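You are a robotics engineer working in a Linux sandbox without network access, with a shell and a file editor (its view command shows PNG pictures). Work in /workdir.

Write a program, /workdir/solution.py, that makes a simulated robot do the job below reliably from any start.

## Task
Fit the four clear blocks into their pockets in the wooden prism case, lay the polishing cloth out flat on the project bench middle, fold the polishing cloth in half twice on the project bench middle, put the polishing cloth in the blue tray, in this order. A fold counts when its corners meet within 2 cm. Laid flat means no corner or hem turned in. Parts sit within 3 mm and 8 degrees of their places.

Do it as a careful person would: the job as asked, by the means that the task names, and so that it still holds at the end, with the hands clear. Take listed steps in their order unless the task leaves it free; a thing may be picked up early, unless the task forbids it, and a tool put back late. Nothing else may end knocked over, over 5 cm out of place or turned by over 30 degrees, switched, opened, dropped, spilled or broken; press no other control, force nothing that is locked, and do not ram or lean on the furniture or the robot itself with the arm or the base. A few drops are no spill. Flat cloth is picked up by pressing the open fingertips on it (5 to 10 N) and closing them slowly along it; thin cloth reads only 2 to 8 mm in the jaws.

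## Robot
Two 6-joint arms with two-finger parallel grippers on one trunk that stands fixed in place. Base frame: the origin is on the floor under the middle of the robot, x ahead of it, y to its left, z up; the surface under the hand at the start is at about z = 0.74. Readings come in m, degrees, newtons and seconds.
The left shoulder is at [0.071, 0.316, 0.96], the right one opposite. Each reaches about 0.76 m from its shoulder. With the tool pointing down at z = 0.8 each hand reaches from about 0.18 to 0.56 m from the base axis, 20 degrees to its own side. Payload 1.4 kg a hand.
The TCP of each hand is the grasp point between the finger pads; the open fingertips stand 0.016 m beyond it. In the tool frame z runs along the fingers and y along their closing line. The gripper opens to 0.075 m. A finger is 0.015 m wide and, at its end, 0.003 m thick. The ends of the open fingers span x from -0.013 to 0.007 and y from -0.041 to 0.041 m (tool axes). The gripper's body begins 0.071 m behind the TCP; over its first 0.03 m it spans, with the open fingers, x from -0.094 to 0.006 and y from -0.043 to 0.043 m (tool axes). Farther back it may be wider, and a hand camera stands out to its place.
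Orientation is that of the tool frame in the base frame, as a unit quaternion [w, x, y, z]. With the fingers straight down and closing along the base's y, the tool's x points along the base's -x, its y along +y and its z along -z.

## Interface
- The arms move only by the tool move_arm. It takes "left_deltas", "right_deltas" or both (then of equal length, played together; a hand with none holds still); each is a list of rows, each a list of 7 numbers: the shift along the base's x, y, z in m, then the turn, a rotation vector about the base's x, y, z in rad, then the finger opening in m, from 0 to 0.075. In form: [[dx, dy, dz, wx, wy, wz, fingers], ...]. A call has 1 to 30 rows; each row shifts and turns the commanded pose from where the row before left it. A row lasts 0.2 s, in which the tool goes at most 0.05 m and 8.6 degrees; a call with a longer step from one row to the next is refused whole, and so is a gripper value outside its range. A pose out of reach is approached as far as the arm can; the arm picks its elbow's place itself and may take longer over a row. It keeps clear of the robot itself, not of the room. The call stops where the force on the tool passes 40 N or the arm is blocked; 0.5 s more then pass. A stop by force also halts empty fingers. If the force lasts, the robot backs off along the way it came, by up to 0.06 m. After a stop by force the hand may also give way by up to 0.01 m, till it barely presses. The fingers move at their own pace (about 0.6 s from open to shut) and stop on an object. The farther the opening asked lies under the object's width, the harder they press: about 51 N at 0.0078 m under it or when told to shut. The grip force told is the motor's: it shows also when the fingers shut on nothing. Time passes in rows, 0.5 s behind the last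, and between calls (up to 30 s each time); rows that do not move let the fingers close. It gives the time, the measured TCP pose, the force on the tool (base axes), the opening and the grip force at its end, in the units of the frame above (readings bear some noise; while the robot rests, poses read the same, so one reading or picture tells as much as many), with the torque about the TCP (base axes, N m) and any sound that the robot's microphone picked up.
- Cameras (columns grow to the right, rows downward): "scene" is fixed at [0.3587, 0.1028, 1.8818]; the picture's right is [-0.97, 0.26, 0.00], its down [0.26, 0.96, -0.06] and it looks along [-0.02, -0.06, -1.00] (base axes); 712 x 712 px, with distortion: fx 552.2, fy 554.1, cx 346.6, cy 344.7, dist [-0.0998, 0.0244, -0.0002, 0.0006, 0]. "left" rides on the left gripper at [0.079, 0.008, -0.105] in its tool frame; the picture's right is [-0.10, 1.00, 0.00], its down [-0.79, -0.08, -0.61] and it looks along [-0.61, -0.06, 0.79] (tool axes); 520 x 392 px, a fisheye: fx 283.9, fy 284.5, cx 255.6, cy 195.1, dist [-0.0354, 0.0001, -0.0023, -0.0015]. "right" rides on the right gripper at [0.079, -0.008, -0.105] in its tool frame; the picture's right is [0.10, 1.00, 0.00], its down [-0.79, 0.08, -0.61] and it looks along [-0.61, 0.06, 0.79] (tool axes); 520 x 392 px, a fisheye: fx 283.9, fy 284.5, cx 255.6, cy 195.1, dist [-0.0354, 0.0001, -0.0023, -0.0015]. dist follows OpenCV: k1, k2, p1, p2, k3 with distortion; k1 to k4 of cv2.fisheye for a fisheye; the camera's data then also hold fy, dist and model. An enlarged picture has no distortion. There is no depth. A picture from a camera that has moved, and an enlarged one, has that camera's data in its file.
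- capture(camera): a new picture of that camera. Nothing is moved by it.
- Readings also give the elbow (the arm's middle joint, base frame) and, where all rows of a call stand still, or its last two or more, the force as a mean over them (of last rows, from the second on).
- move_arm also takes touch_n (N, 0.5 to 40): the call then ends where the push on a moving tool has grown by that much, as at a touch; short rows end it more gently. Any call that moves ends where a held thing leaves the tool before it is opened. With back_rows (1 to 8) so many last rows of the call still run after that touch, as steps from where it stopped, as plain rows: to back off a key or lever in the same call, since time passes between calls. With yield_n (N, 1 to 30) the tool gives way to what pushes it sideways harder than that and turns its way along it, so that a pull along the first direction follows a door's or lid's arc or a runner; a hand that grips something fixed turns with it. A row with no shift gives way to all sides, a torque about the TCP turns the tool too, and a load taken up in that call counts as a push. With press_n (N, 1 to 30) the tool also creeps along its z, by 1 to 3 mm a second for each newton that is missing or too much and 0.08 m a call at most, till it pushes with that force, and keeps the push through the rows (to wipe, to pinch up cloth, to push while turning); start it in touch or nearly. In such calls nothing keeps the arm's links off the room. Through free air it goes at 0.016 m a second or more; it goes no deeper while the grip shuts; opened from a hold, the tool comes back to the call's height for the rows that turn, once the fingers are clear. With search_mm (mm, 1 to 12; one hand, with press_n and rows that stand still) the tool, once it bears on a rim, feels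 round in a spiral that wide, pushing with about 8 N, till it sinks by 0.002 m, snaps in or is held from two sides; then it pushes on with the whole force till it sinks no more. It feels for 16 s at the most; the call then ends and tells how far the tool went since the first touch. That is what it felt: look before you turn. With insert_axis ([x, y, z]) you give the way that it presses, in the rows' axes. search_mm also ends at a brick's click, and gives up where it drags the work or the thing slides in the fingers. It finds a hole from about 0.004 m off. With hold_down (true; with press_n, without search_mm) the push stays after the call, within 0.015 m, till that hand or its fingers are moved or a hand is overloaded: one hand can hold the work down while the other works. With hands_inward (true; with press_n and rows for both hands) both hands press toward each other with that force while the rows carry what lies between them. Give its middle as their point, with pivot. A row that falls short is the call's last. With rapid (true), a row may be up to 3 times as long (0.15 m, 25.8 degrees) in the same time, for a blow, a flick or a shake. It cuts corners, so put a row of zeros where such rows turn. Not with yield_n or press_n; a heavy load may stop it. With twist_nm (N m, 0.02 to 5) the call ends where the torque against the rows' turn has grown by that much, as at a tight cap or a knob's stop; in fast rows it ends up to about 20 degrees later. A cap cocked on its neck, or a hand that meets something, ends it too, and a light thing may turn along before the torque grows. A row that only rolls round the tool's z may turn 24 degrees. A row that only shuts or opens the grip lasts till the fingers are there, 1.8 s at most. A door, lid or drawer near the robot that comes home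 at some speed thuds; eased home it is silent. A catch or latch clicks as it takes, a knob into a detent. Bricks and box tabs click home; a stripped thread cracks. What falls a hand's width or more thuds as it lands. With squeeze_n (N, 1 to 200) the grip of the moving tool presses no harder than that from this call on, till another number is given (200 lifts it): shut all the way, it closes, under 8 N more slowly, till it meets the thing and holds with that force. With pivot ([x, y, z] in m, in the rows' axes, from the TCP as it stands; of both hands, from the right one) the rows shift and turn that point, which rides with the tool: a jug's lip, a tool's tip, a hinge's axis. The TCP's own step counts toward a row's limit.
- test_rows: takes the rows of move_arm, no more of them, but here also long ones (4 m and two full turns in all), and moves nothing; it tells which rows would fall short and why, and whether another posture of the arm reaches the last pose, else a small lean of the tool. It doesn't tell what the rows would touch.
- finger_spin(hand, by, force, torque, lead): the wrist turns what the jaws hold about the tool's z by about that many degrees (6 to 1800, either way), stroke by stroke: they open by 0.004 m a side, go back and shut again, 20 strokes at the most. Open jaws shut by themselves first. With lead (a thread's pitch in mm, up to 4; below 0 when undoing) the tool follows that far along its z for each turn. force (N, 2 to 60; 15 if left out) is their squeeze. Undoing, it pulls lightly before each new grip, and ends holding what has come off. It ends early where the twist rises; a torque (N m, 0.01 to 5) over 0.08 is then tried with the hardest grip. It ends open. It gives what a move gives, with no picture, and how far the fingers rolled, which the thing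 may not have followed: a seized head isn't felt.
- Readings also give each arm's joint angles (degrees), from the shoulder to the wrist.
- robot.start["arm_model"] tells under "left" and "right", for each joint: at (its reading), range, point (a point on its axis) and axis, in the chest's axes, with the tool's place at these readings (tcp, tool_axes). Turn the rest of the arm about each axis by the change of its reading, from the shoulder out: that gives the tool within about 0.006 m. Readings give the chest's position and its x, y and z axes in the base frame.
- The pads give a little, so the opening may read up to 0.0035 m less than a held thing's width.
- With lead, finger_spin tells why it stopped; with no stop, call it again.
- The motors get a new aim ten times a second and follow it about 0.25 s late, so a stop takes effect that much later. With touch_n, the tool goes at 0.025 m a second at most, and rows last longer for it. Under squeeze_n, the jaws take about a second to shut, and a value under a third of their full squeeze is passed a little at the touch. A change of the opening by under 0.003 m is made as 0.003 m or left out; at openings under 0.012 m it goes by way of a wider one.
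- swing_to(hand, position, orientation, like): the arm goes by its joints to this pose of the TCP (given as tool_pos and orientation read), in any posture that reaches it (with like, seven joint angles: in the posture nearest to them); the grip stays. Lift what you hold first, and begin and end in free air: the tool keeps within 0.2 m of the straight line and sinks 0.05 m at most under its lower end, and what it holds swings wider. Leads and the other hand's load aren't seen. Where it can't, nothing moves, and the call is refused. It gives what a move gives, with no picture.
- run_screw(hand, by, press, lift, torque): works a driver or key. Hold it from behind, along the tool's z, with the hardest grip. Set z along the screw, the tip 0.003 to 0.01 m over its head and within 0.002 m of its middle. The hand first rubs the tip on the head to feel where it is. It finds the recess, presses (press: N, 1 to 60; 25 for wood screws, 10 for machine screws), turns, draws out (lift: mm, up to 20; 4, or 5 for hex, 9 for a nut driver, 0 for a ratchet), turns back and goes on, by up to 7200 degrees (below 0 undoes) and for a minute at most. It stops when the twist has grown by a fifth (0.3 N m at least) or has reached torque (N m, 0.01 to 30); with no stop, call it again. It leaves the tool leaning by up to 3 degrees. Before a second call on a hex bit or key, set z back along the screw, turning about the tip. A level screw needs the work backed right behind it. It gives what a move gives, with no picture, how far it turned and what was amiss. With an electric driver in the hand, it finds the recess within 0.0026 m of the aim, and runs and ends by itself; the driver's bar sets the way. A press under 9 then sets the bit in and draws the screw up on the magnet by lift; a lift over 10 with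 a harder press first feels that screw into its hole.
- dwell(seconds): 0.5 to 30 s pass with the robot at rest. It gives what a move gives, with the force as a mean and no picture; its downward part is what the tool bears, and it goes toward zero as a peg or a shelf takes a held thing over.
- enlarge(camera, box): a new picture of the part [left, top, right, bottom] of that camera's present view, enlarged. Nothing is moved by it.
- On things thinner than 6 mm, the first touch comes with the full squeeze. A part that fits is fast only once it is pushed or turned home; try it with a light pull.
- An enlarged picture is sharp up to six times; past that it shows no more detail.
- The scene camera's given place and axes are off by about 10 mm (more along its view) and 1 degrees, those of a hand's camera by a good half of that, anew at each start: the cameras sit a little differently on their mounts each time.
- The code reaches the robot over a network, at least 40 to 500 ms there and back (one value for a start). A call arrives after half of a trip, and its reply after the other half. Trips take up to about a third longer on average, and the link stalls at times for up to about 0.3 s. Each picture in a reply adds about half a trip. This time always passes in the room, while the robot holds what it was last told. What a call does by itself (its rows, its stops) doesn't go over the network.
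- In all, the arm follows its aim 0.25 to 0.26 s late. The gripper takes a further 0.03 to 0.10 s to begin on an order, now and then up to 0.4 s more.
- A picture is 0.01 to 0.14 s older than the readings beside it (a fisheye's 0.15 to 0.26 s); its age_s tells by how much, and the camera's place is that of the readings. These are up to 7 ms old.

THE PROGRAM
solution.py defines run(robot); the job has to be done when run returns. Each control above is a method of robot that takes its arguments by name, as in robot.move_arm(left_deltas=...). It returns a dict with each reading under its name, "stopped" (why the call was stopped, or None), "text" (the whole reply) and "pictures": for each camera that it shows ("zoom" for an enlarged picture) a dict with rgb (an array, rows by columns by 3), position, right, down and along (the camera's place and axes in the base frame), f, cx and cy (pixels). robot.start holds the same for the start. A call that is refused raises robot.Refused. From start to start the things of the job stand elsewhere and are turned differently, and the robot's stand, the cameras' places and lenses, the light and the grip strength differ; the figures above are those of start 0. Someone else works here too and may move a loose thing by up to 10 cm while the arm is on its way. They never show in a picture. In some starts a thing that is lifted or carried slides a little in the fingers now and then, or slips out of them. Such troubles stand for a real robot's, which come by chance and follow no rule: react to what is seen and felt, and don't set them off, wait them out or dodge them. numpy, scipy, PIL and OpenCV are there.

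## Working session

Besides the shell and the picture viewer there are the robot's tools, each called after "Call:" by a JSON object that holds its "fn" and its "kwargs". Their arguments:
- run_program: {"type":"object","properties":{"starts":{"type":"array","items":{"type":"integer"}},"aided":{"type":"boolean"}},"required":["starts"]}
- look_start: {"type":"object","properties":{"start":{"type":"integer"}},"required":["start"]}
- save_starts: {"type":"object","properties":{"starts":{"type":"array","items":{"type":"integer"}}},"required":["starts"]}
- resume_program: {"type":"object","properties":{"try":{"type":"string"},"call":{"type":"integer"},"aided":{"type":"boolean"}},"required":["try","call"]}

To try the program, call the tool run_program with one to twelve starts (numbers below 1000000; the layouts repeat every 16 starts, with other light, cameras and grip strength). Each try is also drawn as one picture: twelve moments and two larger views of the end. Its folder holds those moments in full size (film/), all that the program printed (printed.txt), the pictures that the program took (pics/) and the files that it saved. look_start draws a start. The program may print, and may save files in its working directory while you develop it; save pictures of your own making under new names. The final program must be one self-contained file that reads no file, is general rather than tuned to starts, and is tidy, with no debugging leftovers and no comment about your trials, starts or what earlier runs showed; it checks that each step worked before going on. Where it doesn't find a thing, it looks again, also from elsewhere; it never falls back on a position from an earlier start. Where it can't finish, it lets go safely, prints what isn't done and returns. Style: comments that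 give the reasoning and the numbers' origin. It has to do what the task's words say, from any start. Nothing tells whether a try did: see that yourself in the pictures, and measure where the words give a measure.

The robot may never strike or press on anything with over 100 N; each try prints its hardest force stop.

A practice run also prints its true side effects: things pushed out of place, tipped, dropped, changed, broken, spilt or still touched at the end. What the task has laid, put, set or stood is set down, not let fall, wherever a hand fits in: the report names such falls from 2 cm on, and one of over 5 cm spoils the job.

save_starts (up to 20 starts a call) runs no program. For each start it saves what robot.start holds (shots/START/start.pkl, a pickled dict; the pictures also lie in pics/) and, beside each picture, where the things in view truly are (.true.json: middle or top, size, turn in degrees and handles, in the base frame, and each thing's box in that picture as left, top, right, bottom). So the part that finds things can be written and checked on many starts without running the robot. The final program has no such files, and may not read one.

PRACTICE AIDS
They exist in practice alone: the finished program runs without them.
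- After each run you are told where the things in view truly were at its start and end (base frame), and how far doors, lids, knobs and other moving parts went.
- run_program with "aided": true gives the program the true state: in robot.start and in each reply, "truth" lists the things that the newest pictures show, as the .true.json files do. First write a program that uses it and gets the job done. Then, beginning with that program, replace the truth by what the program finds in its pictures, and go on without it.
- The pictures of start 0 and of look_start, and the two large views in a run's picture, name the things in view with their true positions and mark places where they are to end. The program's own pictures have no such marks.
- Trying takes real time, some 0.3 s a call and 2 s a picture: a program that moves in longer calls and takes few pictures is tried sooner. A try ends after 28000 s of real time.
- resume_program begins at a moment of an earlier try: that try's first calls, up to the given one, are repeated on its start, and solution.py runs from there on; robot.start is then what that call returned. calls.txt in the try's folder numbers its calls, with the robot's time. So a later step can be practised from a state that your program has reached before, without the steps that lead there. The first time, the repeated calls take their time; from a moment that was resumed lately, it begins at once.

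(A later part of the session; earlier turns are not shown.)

```bash
cd /workdir; ls; wc -l src/?_*.py; ls runs | tail -12; cat build.sh
```

```text
__pycache__
bak
both.sh
build.sh
last.sh
log.txt
mk.sh
pics
runs
shots
solution.py
src
start0
strip.py
v
   259 src/a_geom.py
   240 src/b_motion.py
   293 src/c_fit.py
    85 src/d_calib.py
    82 src/e_room.py
    99 src/f_blocks.py
   172 src/g_plan.py
   150 src/h_setup.py
   369 src/i_blockjob.py
   128 src/j_cloth.py
   267 src/k_clothhands.py
   433 src/l_clothjob.py
    30 src/m_run.py
  2607 total
063_start0
064_start0
065_start0
066_start0
067_start0
068_start0
069_start16
069_start18
069_start24
069_start26
069_start30
069_start31
#!/bin/bash
# build.sh eN : library + dev + experiment
cd /workdir; cat src/[a-z]_*.py src/dev.py src/cals.py src/keys.py src/$1.py > solution.py; python3 -m py_compile solution.py && python3 -m pyflakes solution.py 2>/dev/null | head
```

```bash
cd /workdir; cat src/i_blockjob.py
```

```text
# ---------------------------------------------------------------------------
# Fitting the blocks into the case
# ---------------------------------------------------------------------------

def at_rest(name, T, views):
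    """A block that lies within 6 degrees of flat on a face lies flat, on the bench or on the board."""
    normals = np.r_[at_height(BLOCKS[name].normals, 0), [EZ, -EZ]] @ T[:3, :3].T
    lowest = normals[normals[:, 2].argmin()]
    if lowest[2] > -math.cos(6 * DEG):
        return T
    T = pose(turn(np.cross(lowest, -EZ)) @ T[:3, :3], T[:3, 3])
    foot = lowest_of(name, T)
    level = min(BENCH_Z + vec(0, BOARD_HEIGHT), key=lambda z: abs(z - foot - 0.001))
    return fit_shape(BLOCKS[name], raised(T, level - foot), views, (0.002, 0.001, 0.0008), LEVEL)[0]


# The headings, in each block's frame, in which it has a corner or a round side to go first.
LEADS = {"triangle": vec(90, 210, 330) * DEG, "half-round": vec(90, 60, 120, 225, 315) * DEG,
         "oblong": vec(45, 135, 225, 315) * DEG, "round": np.arange(0, 360, 45) * DEG}
DEPTH = CASE.FOAM - CASE.FLOOR


class BlockJob:
    """The case and the blocks stand on the left, where only the left arm reaches."""

    def __init__(self, place):
        self.place, self.rig, self.room, self.hand = place, place.rig, place.room, place.rig.left
        self.random = np.random.default_rng(0)
        self.loose = {}
        self.case_home = place.pose_of(CASE)[:3, 3]

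    # What lies where

    def pocket(self, name):
        """The pose of a block that is seated."""
        return self.place.pose_of(CASE) @ pose(None, (*CASE.POCKETS[name], CASE.FLOOR + BLOCK_HEIGHT / 2))

    def note(self, name, T):
        """Notes where a loose block lies; T is None if that isn't known."""
        CASE.filled.discard(name)
        self.loose.pop(name, None)
        self.room.things.pop(name, None)
        if T is not None:
            self.loose[name], self.room.things[name] = T, (BLOCKS[name], T)

    def note_seated(self, *names):
        """Notes these blocks as seated, and all seated ones as lying where the case is now."""
        CASE.filled.update(names)
        for name in CASE.filled:
            self.loose.pop(name, None)
            self.room.things[name] = BLOCKS[name], self.pocket(name)

    def spots(self, plan):
        """Where loose blocks seem to lie: small patches that are greener than the bench, and not dark."""
        red, green, _ = plan.logs.transpose(2, 0, 1)
        x, y = plan.xy.transpose(2, 0, 1)
        mask = ((green - red > 0.055) & (green > -0.6) & plan.seen & ~plan.taken
                & (x > self.room.front + 0.002) & (x < self.room.front + 0.53) & (y < self.room.left - 0.015))
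        for name in CASE.filled:
            mask &= ~plan.covered(apply(self.pocket(name), at_height(widened(OUTLINES[name], 0.005), 0)))
        spots = []
        for blob in blobs_in(ndimage.binary_opening(mask, iterations=3), 0.00035, plan.step):
            points = plan.xy[blob].astype(np.float32)
            count = int(len(points) * plan.step ** 2 / 0.0029) + 1       # blocks that touch show as one patch
            if count <= 3:
                spots += list(cv2.kmeans(points, count, None, (cv2.TERM_CRITERIA_MAX_ITER, 20, 0), 3, cv2.KMEANS_PP_CENTERS)[2])
        spots = [(np.linalg.norm(spot - self.hand.shoulder[:2]), vec(*spot, plan.z)) for spot in spots]
        return [spot for reach, spot in sorted(spots, key=lambda item: item[0]) if reach < 0.72]

    def close_views(self, spot, radius, distance):
        """Enlarged views of a spot from two sides."""
        poses = (viewpoints_round(self.room, self.hand, spot, (distance,))
                 or viewpoints_round(self.room, self.hand, spot, (distance + 0.08, distance + 0.16)))
        views = []
        for T in spread_out(self.hand, poses, 2) if poses else []:
            self.place.travel(self.hand, T, OPEN)
            views.append(self.rig.look(self.hand, ball(spot, radius)))
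        return views

    def take_stock(self):
        """Finds the loose blocks. Those that still lie where they were need no second look."""
        spots = self.spots(self.place.survey())
        self.note_seated()
        for name, T in list(self.loose.items()):
            others = [spot for spot in spots if np.linalg.norm((spot - T[:3, 3])[:2]) > 0.015]
            if len(others) == len(spots):
                self.note(name, None)
            spots = others
        missing = [name for name in BLOCKS if name not in self.loose and name not in CASE.filled]
        spots = spots[:len(missing) + 1] if missing else []
        log('stock', missing, spots)
        from_above = [self.rig.look(None, ball(spot, 0.09)) for spot in spots]
        seen = []
        for spot, view in zip(spots, from_above):
            views = [view] + self.close_views(spot, 0.05, 0.24)
            levels = (CASE.FLOOR, CASE.FOAM) if self.room.within("case", spot) > 0 else (0, BOARD_HEIGHT)
            seen.append((views, identify(missing, spot, levels, views, self.random)))
            log(' spot', spot, {n: round(float(s), 2) for n, (s, _) in seen[-1][1].items()})
        shares = np.array([[found[name][0] for name in missing] for _, found in seen]).reshape(len(seen), len(missing))
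        for i, j in zip(*linear_sum_assignment(shares, maximize=True)):
            name, (views, found) = missing[j], seen[i]
            T = found[name][1]
            if shares[i, j] > 0.42:
                self.note(name, T if self.room.within("case", T[:3, 3]) > 0 else at_rest(name, T, views))

    def inspect(self, names):
        """Looks from two sides whether these blocks are seated: their tops must be where they belong
        against the case in the same pictures. Gives the names of those that aren't."""
        views = self.close_views(self.place.pose_of(CASE)[:3, 3] + 0.02 * EZ, 0.125, 0.26)
        self.note_seated(*names)
        for i, view in enumerate(views):
            T, share = sight(view, CASE, self.place.pose_of(CASE), 0.11)
            log('  inspect case', round(share, 2), gap(self.place.pose_of(CASE), T) * S6)
            if i == 0 and share > 0.5:
                self.place.enter(CASE, T)
            view.T = self.place.pose_of(CASE) @ inverse(T) @ view.T
        amiss = []
        for name in names:
            seated = self.pocket(name)
            T, share = fit_shape(BLOCK_TOPS[name], seated, views, (0.004, 0.002, 0.0012, 0.0008), vec(0.001, 0.001, 0.003, 0.05, 0.05, 0.05))
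            log('  inspect', name, round(share, 2), gap(seated, T) * S6)
            if share < 0.55 or abs(T[2, 3] - seated[2, 3]) > 0.003 or T[2, 2] < math.cos(7 * DEG):
                amiss.append(name)
                self.note(name, None)
        self.note_seated()
        return amiss

    def refit(self, name, T, view, spreads, strays, axes=np.eye(3)):
        """A block's pose near T in one view, and the share of its edges that were found. The fit keeps
        to `spreads`; where that fails, the block is first sought in the directions `strays`."""
        fit = fit_shape(BLOCKS[name], T, [view], (0.004, 0.003, 0.002, 0.0012, 0.0008), spreads, axes)
        if fit[1] > 0.65:
            return fit
        stages = stages_for([view], T[:3, 3])
        rough = best_pose(name, T[None, :3, :3], T[None, :3, 3], [view], stages, self.random, strays, axes)[0]
        return max(fit, fit_shape(BLOCKS[name], rough, [view], (0.002, 0.0012, 0.0008), spreads, axes), key=lambda fit: fit[1])

    # Taking and carrying

    def highest_over(self, T):
        """The pose up to 6 cm above T from which the hand can travel, as far as it is in reach."""
        poses = [raised(T, dz) for dz in np.arange(0, 0.061, 0.01)]
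        return ([T] + list(itertools.takewhile(self.hand.reaches, poses)))[-1]

    def let_go(self, opening):
        rig, hand = self.rig, self.hand
        rig.set_grip(hand, opening, rows=2)
        clear = shifted(hand.aim, way_out(hand.aim) * 0.04)
        rig.move(hand, clear, self.highest_over(clear), speed=0.1)

    def holds(self, grasp):
        """The pads give, so the opening may read 3.5 mm short of the block."""
        return -0.005 < self.hand.opening - grasp.width < 0.002

    def pick(self, name, move):
        """Takes a block; gives its pose in the tool's frame, or None."""
        rig, hand, block = self.rig, self.hand, self.loose[name]
        self.note(name, None)
        grasp = block @ move.grasp.tool
        hover = shifted(grasp, way_out(grasp) * 0.04)
        self.place.travel(hand, self.highest_over(hover), move.opening)
        rig.move(hand, hover)
        view = rig.look(hand, ball(block[:3, 3], 0.045))
        seen, share = self.refit(name, block, view, vec(0.003, 0.003, 2e-4, 0.01, 0.01, 0.1), vec(1, 1, 0, 0, 0, 1))
        log(rig.robot.n, 'hover', name, round(share, 2), gap(block, seen) * S6)
        if share < 0.4 or np.linalg.norm(gap(block, seen)[:3]) > 0.008:
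            return None         # someone has moved it
        grasp = seen @ move.grasp.tool
        rig.home_in(hand, shifted(grasp, way_out(grasp) * 0.018), grasp)
        log(rig.robot.n, 'down', gap(grasp, hand.at) * S6)
        if np.linalg.norm(gap(grasp, hand.at)[:3]) > 0.006:
            return None
        # The jaws centre the block and turn it square to them; the rest of the error stays.
        miss, y = gap(move.grasp.tool, inverse(seen) @ hand.at), move.grasp.tool[:3, 1]
        held = inverse(nudged(move.grasp.tool, np.r_[miss[:3] - y * (miss[:3] @ y), y * (miss[3:] @ y)]))
        rig.set_grip(hand, move.grasp.width - 0.009, rows=3)
        log(rig.robot.n, 'gripped', hand.opening, move.grasp.width)
        return held if self.holds(move.grasp) else None

    def carry(self, name, held, goal):
        """Takes a held block up, across and down to its pose `goal`, as low as the things on the way allow."""
        hand, start = self.hand, self.hand.aim
        end = goal @ inverse(held)
        points = np.r_[apply(held, BLOCKS[name].corners), finger_points(hand.opening)]

        def lifted(T, height):
            return raised(T, max(0, height - apply(T, points)[:, 2].min()))

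        for height in BENCH_Z + CARRY_HEIGHT + vec(0, 0.012, 0.025, 0.045):
            across = [lifted(T, height) for T in sweep(hand, lifted(start, height), lifted(end, height), 0.13)]
            if all(self.room.clearance(apply(T, points)) > 0.006 and self.room.body_clearance(hand, T) > 0.005 for T in across):
                break
        way = line(start, lifted(start, height), 0.08) + across
        if way[-1][2, 3] > end[2, 3] + 0.001:
            way += line(way[-1], end, 0.08)
        return self.rig.play({hand: eased(start, unhurried(hand, start, way))}) is None

    def lay_down(self, name, held, goal):
        """Sets a held block down a little above its goal, so that it isn't pressed into the bench."""
        return self.carry(name, held, raised(goal, 0.002))

    def set_aside(self, name, held):
        """Lays a held block down on a free spot, the way up that it has in the hand."""
        block = self.hand.aim @ held
        for _, spot in Planner(self.room, self.hand, name).free_spots(block[:3, 3]):
            swing = heading(spot - self.hand.shoulder) - heading(block[:3, 3] - self.hand.shoulder)
            goal = pose(turn(EZ * swing) @ block[:3, :3], spot)
            goal = raised(goal, spot[2] - lowest_of(name, goal))
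            if self.hand.reaches(goal @ inverse(held)):
                self.lay_down(name, held, goal)
                return

    # Seating

    def look_at_case(self, name, held):
        """From over the pocket: notes where the case is now, and gives the block's pose in the hand."""
        rig, hand, case = self.rig, self.hand, self.place.pose_of(CASE)
        view = rig.look(hand, ball((hand.at @ held)[:3, 3], 0.05))
        # One view tells depth poorly, so the block is taken to have slid down rather than away.
        seen, share = self.refit(name, hand.at @ held, view, vec(3e-4, 3e-4, 6e-4, 0.04, 0.04, 0.04), vec(0.6, 0.6, 1, 1, 1, 1))
        log(rig.robot.n, 'in hand', round(share, 2), gap(hand.at @ held, seen) * S6)
        rig.robot.note('fit', name=name, T=seen, what='held')
        if share > 0.45:
            held = inverse(hand.at) @ seen
        view = rig.look(hand)
        outline = np.round(view.project(apply(hand.at @ held, BLOCKS[name].corners * 1.1))).astype(np.int32)
        cv2.fillConvexPoly(view.blind, cv2.convexHull(outline), 1)
        T, share = fit_shape(CASE, case, [view], (0.008, 0.005, 0.003, 0.002, 0.0012), vec(0.02, 0.02, 0.002, 0.005, 0.005, 0.2))
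        log(rig.robot.n, 'case', round(share, 2), gap(case, T) * S6)
        if share < 0.5:
            return held, False
        self.place.enter(CASE, T)
        self.note_seated()
        return held, True

    def slide_in(self, name, held, goal, lead):
        """The pockets leave 1 mm of play and the arm is good to 2. So the block comes down tilted and
        4 mm short, with its corner toward `lead` dipping into the pocket, and slides on until the walls
        have guided it home; the light case gives way a little. Says whether the block sank."""
        rig, hand = self.rig, self.hand

        def tool(forward_by, height, tilt=5 * DEG):
            T = pose(turn(np.cross(EZ, lead) * tilt) @ goal[:3, :3], goal[:3, 3])
            T = raised(T, BENCH_Z + CASE.FOAM + height - lowest_of(name, T))
            return shifted(T, lead * (forward_by + math.sin(tilt) * BLOCK_HEIGHT / 2)) @ inverse(held)

        def pushed(T, newtons):
            return hand.pressing(shifted(T, -miss), newtons)

        home = goal @ inverse(held)
        miss = rig.home_in(hand, tool(-0.004, 0.012), tool(-0.004, 0.002))
        log(rig.robot.n, 'low', gap(tool(-0.004, 0.002), hand.at) * S6)
        rig.move(hand, pushed(tool(-0.004, -0.003), 1.5), pushed(tool(0.007, -0.004), 2), speed=0.02)
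        # Friction holds the soft arm back, so it is sent on by what it lags.
        lag = np.clip((tool(0.003, 0) - hand.at)[:3, 3] @ lead, 0, 0.006)
        log(rig.robot.n, 'slid', gap(tool(0, 0), hand.at) * S6, round(lag * 1e3, 1))
        rig.move(hand, pushed(tool(0.007 + lag, -0.004), 2), pushed(tool(0.003 + lag / 2, 0.002 - DEPTH, 0), 2.5), speed=0.02)
        log(rig.robot.n, 'in', gap(home, hand.at) * S6, hand.force, lead)
        if hand.at[2, 3] - home[2, 3] > 0.002:      # it may only be canted: rock it under a light push
            resting = raised(home, hand.at[2, 3] - home[2, 3] - 0.004)
            rock = [pushed(nudged(resting, np.r_[0.005 * along(a), 0.035 * along(a + math.pi / 2) + 0.04 * math.sin(a) * EZ]), 3.5)
                    for a in np.arange(0, 720, 60) * DEG]
            rig.play({hand: rock + [pushed(home, 2)] * 2})
            log(rig.robot.n, 'rocked', gap(home, hand.at) * S6, hand.force)
        return hand.at[2, 3] - home[2, 3] < 0.003

    def seat(self, name, move, held):
        """Puts a held block into its pocket; says whether it sank."""
        rig, hand = self.rig, self.hand
        way_round, tried = inverse(self.pocket(name)) @ move.goal, []
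        for _ in range(4):
            over = raised(self.pocket(name) @ way_round, CARRY_HEIGHT - CASE.FLOOR)
            if not self.carry(name, held, over) or not self.holds(move.grasp):
                return False
            held, found = self.look_at_case(name, held)
            goal = self.pocket(name) @ way_round
            drift = self.place.pose_of(CASE)[:3, 3] - self.case_home
            leads = []
            for angle in LEADS[name]:
                lead = goal[:3, :3] @ along(angle)
                tilted = pose(turn(np.cross(EZ, lead) * 5 * DEG) @ goal[:3, :3], goal[:3, 3] + 0.012 * EZ) @ inverse(held)
                slack = spare(hand.joints(tilted))
                if found and slack > 0 and hand.reaches(goal @ inverse(held), margin=0):
                    # Best is a lead not tried yet, which nudges the case back to where it stood.
                    leads.append((max(0, 1 - slack / (8 * DEG)) + max(0, 1 - self.room.body_clearance(hand, tilted) / 0.01)
                                  + 30 * lead @ drift + tried.count(angle) + 0.4 * (name == "half-round") * (angle != 90 * DEG), angle))
            if not leads:
                break
            tried.append(min(leads)[1])
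            if self.slide_in(name, held, goal, goal[:3, :3] @ along(tried[-1])):
                return self.holds(move.grasp)
        if self.holds(move.grasp):
            self.set_aside(name, held)
        return False

    def draw_case_nearer(self):
        """Where a pocket is at the edge of the arm's reach, draws the case 3 cm toward the shoulder:
        with the shut fingers in an empty pocket, or by a block that is seated."""
        rig, hand, case = self.rig, self.hand, self.place.pose_of(CASE)
        pull = -0.03 * along(heading(case[:3, 3] - hand.shoulder))
        handles = []
        for name in BLOCKS:
            pocket = self.pocket(name)
            # Pulled off its middle, the case also turns.
            turning = 40 * abs(cross2(unit(pull), pocket[:3, 3] - case[:3, 3])) - 20 * unit(pull) @ (pocket[:3, 3] - case[:3, 3])
            if name in CASE.filled:
                planner = Planner(self.room, hand, name)
                handles += [(cost + turning, pocket @ grasp.tool, opening, grasp.width - 0.009, 0.002)
                            for cost, grasp, opening in planner.picks(pocket, [g for g in grasps_for(name) if g.seats])[:1]]
            else:
                for lean in vec(10, 20, 30) * DEG:
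                    R = tool_axes(heading(-pull), lean)
                    T = pose(R, pocket[:3, 3] - 0.009 * EZ - R @ vec(0.0025, 0, TIP))
                    handles.append((pose_cost(self.room, hand, T, 0, ("case",)) + turning, T, 0, 0, 0.012))
        cost, T, opening, grip, slack = min(handles, key=lambda handle: handle[0])
        log('draw case', cost, T[:3, 3])
        if cost < math.inf:
            self.place.travel(hand, self.highest_over(raised(T, 0.04)), opening)
            rig.home_in(hand, raised(T, 0.02), T)
            rig.set_grip(hand, grip, rows=2)
            rig.move(hand, shifted(hand.aim, pull + unit(pull) * slack), speed=0.03)
            rig.move(hand, shifted(hand.aim, -unit(pull) * 0.004))
            self.let_go(opening)
        self.place.survey()
        self.note_seated()

    def hardest_pocket(self):
        """The cost of seating a block in the least handy of the empty pockets."""
        return max(min([cost for cost, _ in Planner(self.room, self.hand, name).seating_grasps(self.pocket(name))], default=math.inf)
                   for name in BLOCKS if name not in CASE.filled)

    def work(self):
        """Goes on until all four blocks are seen to be seated."""
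        drawn = 0
        for _ in range(16):
            if len(CASE.filled) == len(BLOCKS) and not self.inspect(list(BLOCKS)):
                return
            if len(self.loose) + len(CASE.filled) < len(BLOCKS):
                self.take_stock()
            sunk = [name for name, T in self.loose.items() if np.linalg.norm(gap(self.pocket(name), T)[:3]) < 0.004]
            if sunk:
                lying = {name: self.loose[name] for name in sunk}
                for name in self.inspect(sunk):
                    self.note(name, lying[name])
                if len(CASE.filled) == len(BLOCKS):
                    continue
            hardest = self.hardest_pocket()
            log('hardest', hardest)
            if hardest > (1e9 if drawn else 4.2) and drawn < 3:
                drawn += 1
                self.draw_case_nearer()
                continue
            options = [(moves[0], name) for name, T in self.loose.items()
                       for moves in [Planner(self.room, self.hand, name).moves(T, self.pocket(name))] if moves]
            log('options', [(name, round(float(m.cost), 1), m.seats) for m, name in options])
            if not options:
                self.loose.clear()      # look at them anew
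                continue
            # A block that lies on the case is in the others' way.
            move, name = min(options, key=lambda option: option[0].cost - 9 * (self.room.within("case", self.loose[option[1]][:3, 3]) > 0))
            held = self.pick(name, move)
            if held is not None and not move.seats:
                self.lay_down(name, held, move.goal)
            elif held is not None and self.seat(name, move, held):
                self.note_seated(name)
            self.let_go(move.opening if held is None else move.grasp.width + 0.007)
        raise Trouble("these blocks aren't in their pockets: " + ", ".join(BLOCKS.keys() - CASE.filled))
```

```bash
cd /workdir; cat src/f_blocks.py src/g_plan.py
```

```text
# ---------------------------------------------------------------------------
# Finding the clear blocks. They tint what lies behind them blue-green, so their outline is a step in
# colour; the pose is the one whose outline has that step all round, in all views.
# ---------------------------------------------------------------------------

COARSE_BLOCKS = {name: block_shape(name, 0.0065) for name in BLOCKS}


def top_of(name):
    """The upper part of a block, which stands out light against the foam once it is seated."""
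    prism = block_shape(name)
    prism.cue, prism.wire = darkness, [column[prism.wire[0][:, 2] > 0.003] for column in prism.wire]
    return prism


BLOCK_TOPS = {name: top_of(name) for name in BLOCKS}


def tint_steps(view, blur):
    """The slope of the tint, scaled so that a clean step reads as its height. `blur` is in pixels."""
    image = cv2.GaussianBlur(lack_of_tint(view.rgb.astype(np.float32)), (0, 0), blur)
    steps = np.dstack(np.gradient(image)[::-1]) * blur * math.sqrt(2 * math.pi)
    known = np.ones(image.shape, np.float32) if view.blind is None else (view.blind == 0).astype(np.float32)
    known[[0, -1]] = known[:, [0, -1]] = 0
    return np.dstack([steps, known]).astype(np.float32)


def outline_scores(prism, R, p, views, steps):
    """For many poses (R, p) at once: the share of the outline that lies on a step, from -1 to 1."""
    points, ways, first, second = prism.wire
    found, length = np.zeros(len(p)), np.full(len(p), 2.0)
    for view, image in zip(views, steps):
        eye = np.einsum("nji,nj->ni", R, view.T[:3, 3] - p)
        pose_of, k = np.nonzero((eye @ first.T - (points * first).sum(1)) * (eye @ second.T - (points * second).sum(1)) < 0)
        rays = points[k] - eye[pose_of]
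        across = np.cross(ways[k], rays) / np.linalg.norm(rays, axis=1, keepdims=True)
        across *= np.sign((across * (first + second)[k]).sum(1))[:, None]
        to_camera = (view.T[:3, :3].T @ R)[pose_of]
        cells = np.clip(np.round(view.pixels_of(np.einsum("nij,nj->ni", to_camera, rays))), 0, view.size - 1).astype(int)
        normals = np.einsum("nij,nj->ni", to_camera[:, :2], across)
        values = image[cells[:, 1], cells[:, 0]]
        size = np.linalg.norm(normals, axis=1) + 1e-9
        step, aslant = (values[:, :2] * normals).sum(1) / size, cross2(values[:, :2], normals) / size
        # The faintest true edge, a block's near foot on the wood, is a step of about 0.04.
        found += np.bincount(pose_of, np.tanh((step - 0.7 * np.abs(aslant)) / 0.05) * size * values[:, 2], len(p))
        length += np.bincount(pose_of, size * (0.3 + 0.7 * values[:, 2]), len(p))
    return found / length


def resting_guesses(name, spot, levels, count, random):
    """Poses in which a block may lie about a spot: on its base or a side, some propped on an edge."""
    sides = heading(sides_of(OUTLINES[name])[1].T)[random.integers(len(OUTLINES[name]), size=count)]
    if name == "half-round":
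        sides[::2] = -math.pi / 2       # its one flat side is likelier than its many facets
    on_side = random.random(count) < 0.3
    props = random.uniform(-1, 1, (count, 3)) * vec(0.45, 0.45, 0) * (random.random((count, 1)) < 0.5)
    R = (Rotation.from_rotvec(props) * Rotation.from_euler(
        "zyz", np.c_[-sides, on_side * math.pi / 2, random.uniform(0, 2 * math.pi, count)])).as_matrix()
    heights = BENCH_Z + random.choice(levels, count) - (R[:, 2] @ BLOCKS[name].corners.T).min(1)
    return R, at_height(spot[:2] + random.normal(0, 0.007, (count, 2)), heights)


def best_pose(name, R, p, views, stages, random, spreads=FREE, axes=np.eye(3)):
    """Breeds the guesses (R, p) toward the best outline score. `stages` lists (blur in m, the
    views' steps at that blur). Gives the pose and its score."""
    for blur, steps in stages:
        for _ in range(3):
            scores = outline_scores(COARSE_BLOCKS[name], R, p, views, steps)
            best = np.argsort(-scores)[:40]
            parents = best[(random.random(400) ** 2 * len(best)).astype(int)]
            change = random.normal(0, 1, (400, 6)) * spreads * blur * random.uniform(0.2, 1.2, (400, 1))
            R = np.r_[R[best], Rotation.from_rotvec(change[:, 3:] @ axes.T / 0.02).as_matrix() @ R[parents]]
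            p = np.r_[p[best], p[parents] + change[:, :3] @ axes.T]
    return pose(R[0], p[0]), scores.max()


def stages_for(views, spot, blurs=(0.003, 0.0015, 0.0008)):
    scales = [view.f[0] / np.linalg.norm(view.T[:3, 3] - spot) for view in views]
    return [(blur, [tint_steps(view, max(1.2, blur * scale)) for view, scale in zip(views, scales)]) for blur in blurs]


def upright(T):
    """The same block with its own z upward: each outline is its own mirror image in x."""
    return T if T[2, 2] >= 0 else T @ pose(turn(EY * math.pi))


def identify(names, spot, levels, views, random):
    """Each named block's best pose about a spot, as {name: (share of its edges found, pose)}.
    `levels` are the heights over the bench of what it may rest on."""
    stages, results = stages_for(views, spot), {}
    for name in names:
        starts = [best_pose(name, *resting_guesses(name, spot, levels, 5000, random), views, stages, random)[0]]
        if name == "oblong":        # on its side it is only 2 mm narrower and higher: try both
            starts.append(starts[0] @ pose(turn(EX * math.pi / 2)))
        T, share = max((fit_shape(BLOCKS[name], T, views, (0.002, 0.0012, 0.0008, 0.0006)) for T in starts), key=lambda fit: fit[1])
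        results[name] = share, upright(T)
    return results


# ---------------------------------------------------------------------------
# Planning how to take a block and where to put it
# ---------------------------------------------------------------------------

PAD = vec(0.0004, 0, 0.009)     # the middle of the pad's last 14 mm (tool axes)
EVEN_LEAN = 18 * DEG            # at this lean the wedge of a finger stands symmetric
CARRY_HEIGHT = 0.046            # over the blocks on the board, and low enough for a slip to do no harm
# A seated block stands 11 mm deep in the foam; the fingertips keep 2.5 mm over that.
TIP_LEVEL = -BLOCK_HEIGHT / 2 + 0.0135

# For each block: the heading of a closing line, a point on it midway between the jaws, the width
# there, and a cost for how poorly it holds. The half-round's corners come last.
JAW_LINES = {
    "triangle": [(a, along(a) * 0.0075, 0.045, 0.0) for a in vec(90, 210, 330) * DEG],
    "half-round": [(90 * DEG, EY * 0.002, 0.028, 0.0), (0.0, EY * -0.0105, 0.056, 4.0)],
    "oblong": [(90 * DEG, np.zeros(3), 0.028, 0.0), (0.0, np.zeros(3), 0.056, 0.3)],
    "round": [(a, np.zeros(3), 0.0373, 0.0) for a in np.arange(11.25, 180, 22.5) * DEG],
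}

Grasp = namedtuple("Grasp", "tool width cost seats")    # tool: in the block's frame; seats: leaves its foot free
Move = namedtuple("Move", "cost grasp opening goal seats")


@functools.cache
def grasps_for(name):
    """All ways to hold a block. The jaws may turn to any angle about their closing line."""
    # Each line: its direction, middle, width and cost, and a direction in which the fingertips are to
    # end at a given level.
    lines = [(along(angle), middle, width, cost, EZ, TIP_LEVEL) for angle, middle, width, cost in JAW_LINES[name]]
    # To turn over a block that lies on its side: by its ends at half height, or by its two bases.
    if name == "half-round":
        lines.append((EX, np.zeros(3), 0.056, 2.0, EY, -0.0108))
    else:
        lines += [(axis, middle, width, cost + 0.5, None, None) for axis, middle, width, cost, _, _ in lines]
    lines.append((EZ, np.zeros(3), BLOCK_HEIGHT, 3.0, None, None))
    grasps = []
    for axis, middle, width, cost, up, level in lines:
        for y, angle in itertools.product((axis, -axis), np.arange(0, 360, 6) * DEG):
            z = turn(y * angle) @ (EX if axis is EZ else -EZ)
            R = np.array([np.cross(y, z), y, z]).T
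            tool = pose(R, middle - R @ PAD)
            if up is not None:
                tool = shifted(tool, up * (level - (apply(tool, FINGER[:4]) @ up).min()))
            if up is None or z @ up < -0.65:
                grasps.append(Grasp(tool, width, cost, up is EZ))
    return grasps


def way_out(T):
    """Upward, as nearly as that keeps the jaws in the planes of what they straddle."""
    return unit(EZ - T[:3, 1] * T[2, 1])


def lowest_of(name, T):
    return apply(T, BLOCKS[name].corners)[:, 2].min()


def pose_cost(room, hand, T, opening, ignore):
    """How awkward it is to come down to the tool pose T with this opening; infinite if it can't be."""
    if T[2, 2] > -0.45:
        return math.inf
    above = shifted(T, way_out(T) * 0.04)
    slack = min(spare(hand.joints(T)), spare(hand.joints(above)))
    if slack < 2 * DEG:
        return math.inf
    fingers = finger_points(opening)
    tips = room.clearance(apply(T, fingers), ignore)
    if tips < 0.0003:
        return math.inf
    tips = min(tips + 0.004, room.clearance(apply(between(T, above, 0.3), fingers), ignore))
    body = room.body_clearance(hand, T)
    if tips < 0.001 or body < 0.005 or self_clearance(hand.joints(T)) < 0:
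        return math.inf
    lean = math.atan2(-T[2, 0], -T[2, 2])
    return (((lean - EVEN_LEAN / 2) / (25 * DEG)) ** 2 + max(0, 1 - slack / (15 * DEG)) * 1.5
            + max(0, 1 - body / 0.025) * 2 + max(0, 1 - tips / 0.004) + (T[2, 1] / 0.5) ** 2)


class Planner:
    """Chooses moves for one block, given where everything is now."""

    def __init__(self, room, hand, name):
        self.room, self.hand, self.name, self.known = room, hand, name, {}

    def cost(self, T, opening):
        key = (np.round(T[:3] * 2000).astype(int).tobytes(), round(opening, 4))
            self.known[key] = pose_cost(self.room, self.hand, T, opening, (self.name,))

    def picks(self, block, grasps):
        """(cost, grasp, opening) for the grasps that can take the block where it lies; the jaws
        come down 8 mm wide of it on each side, or 4 mm where it is tight."""
        found = []
        for grasp in grasps:
            for extra, surcharge in ((0.016, 0.0), (0.008, 1.0)):
                cost = self.cost(block @ grasp.tool, grasp.width + extra)
                if cost < math.inf:
                    found.append((cost + grasp.cost + surcharge, grasp, grasp.width + extra))
                    break
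        return sorted(found, key=lambda pick: pick[0])

    def seatings(self, grasp, pocket):
        """(cost, the block's pose) for each way round in which this grasp can seat it."""
        count = SYMMETRY[self.name]
        goals = [pocket @ pose(turn(EZ * 2 * math.pi * i / count)) for i in range(count)]
        costs = [(self.cost(goal @ grasp.tool, grasp.width + 0.006), goal) for goal in goals]
        return [(cost, goal) for cost, goal in costs if cost < math.inf]

    def roll_cost(self, A, B):
        return abs(self.hand.joints(A)[5] - self.hand.joints(B)[5]) / (180 * DEG)

    def direct_moves(self, block, pocket):
        grasps = [grasp for grasp in grasps_for(self.name) if grasp.seats]
        return sorted((Move(cost + seating + self.roll_cost(block @ grasp.tool, goal @ grasp.tool), grasp, opening, goal, True)
                       for cost, grasp, opening in self.picks(block, grasps)
                       for seating, goal in self.seatings(grasp, pocket)), key=lambda move: move.cost)

    def free_spots(self, near):
        """Level places for a block, well clear of all else and in easy reach, on the board or the bench."""
        room, spots = self.room, []
        for x, y in itertools.product(np.arange(room.front + 0.06, room.front + 0.42, 0.02), np.arange(0.15, room.left - 0.1, 0.02)):
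            on_board = room.within("board", vec(x, y, 0)) > 0.03
            spot = vec(x, y, BENCH_Z + BOARD_HEIGHT * on_board)
            ring = at_height(np.r_[arc(0.035, 0, 315, 7), [[0, 0]]], 0.005) + spot
            space = room.clearance(ring, (self.name, "board") if on_board else (self.name,), bench=False)
            if space > 0.012:
                reach = np.linalg.norm(spot[:2] - self.hand.shoulder[:2])
                spots.append((((reach - 0.38) / 0.1) ** 2 + np.linalg.norm(spot - near) * 3 + (0.03 - space) * 60, spot))
        chosen = []
        for cost, spot in sorted(spots, key=lambda item: item[0]):
            if len(chosen) < 5 and all(np.linalg.norm(spot - other) > 0.06 for _, other in chosen):
                chosen.append((cost, spot))
        return chosen

    def seating_grasps(self, pocket):
        """(cost, grasp) for the grasps that can seat the block, the best first."""
        return sorted(((min(cost for cost, _ in found) + grasp.cost, grasp) for grasp in grasps_for(self.name)
                       if grasp.seats for found in [self.seatings(grasp, pocket)] if found), key=lambda item: item[0])

    def detours(self, block, pocket, picks):
        """Moves that lay the block flat somewhere from where another grasp can seat it. A block that
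        is turned over may be let go on its edge up to 30 degrees short: it then settles by itself."""
        seating = self.seating_grasps(pocket)[:12]
        tilts = [np.eye(3)]
        if block[2, 2] < 0.7:
            down = block[:3, :3].T @ -EZ
            tilts += [turn(unit(np.cross(down, -EZ)) * angle) for angle in vec(10, 20, 30) * DEG]
        moves = []
        for (spot_cost, spot), yaw in itertools.product(self.free_spots(block[:3, 3]), np.arange(0, 360, 30) * DEG):
            flat = level_pose(spot[0], spot[1], spot[2] + BLOCK_HEIGHT / 2, yaw)
            onward = min((cost + self.cost(flat @ grasp.tool, grasp.width + 0.016) for cost, grasp in seating), default=math.inf)
            for tilt, flip in itertools.product(tilts if onward < math.inf else [], (0, 1) if len(tilts) > 1 else (0,)):
                turned = turn(EY * math.pi * flip)
                goal = pose(flat[:3, :3] @ (turned @ tilt.T if flip else tilt), flat[:3, 3])
                goal = raised(goal, spot[2] - lowest_of(self.name, goal))
                for cost, grasp, opening in picks:
                    cost += self.cost(goal @ grasp.tool, grasp.width + 0.008) + (1 - tilt[2, 2]) * 12
                    if cost < math.inf:
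                        cost += self.roll_cost(block @ grasp.tool, goal @ grasp.tool)
                        moves.append(Move(cost + onward + spot_cost + 1, grasp, opening, goal, False))
        return sorted(moves, key=lambda move: move.cost)

    def moves(self, block, pocket):
        """The moves that bring the block nearer to its pocket, the best first."""
        moves = self.direct_moves(block, pocket)
        if not moves or moves[0].cost > 4.5:
            picks = self.picks(block, grasps_for(self.name))
            moves += self.detours(block, pocket, picks[:40] if block[2, 2] < 0.7 else picks[:8])
        return sorted(moves, key=lambda move: move.cost)
```

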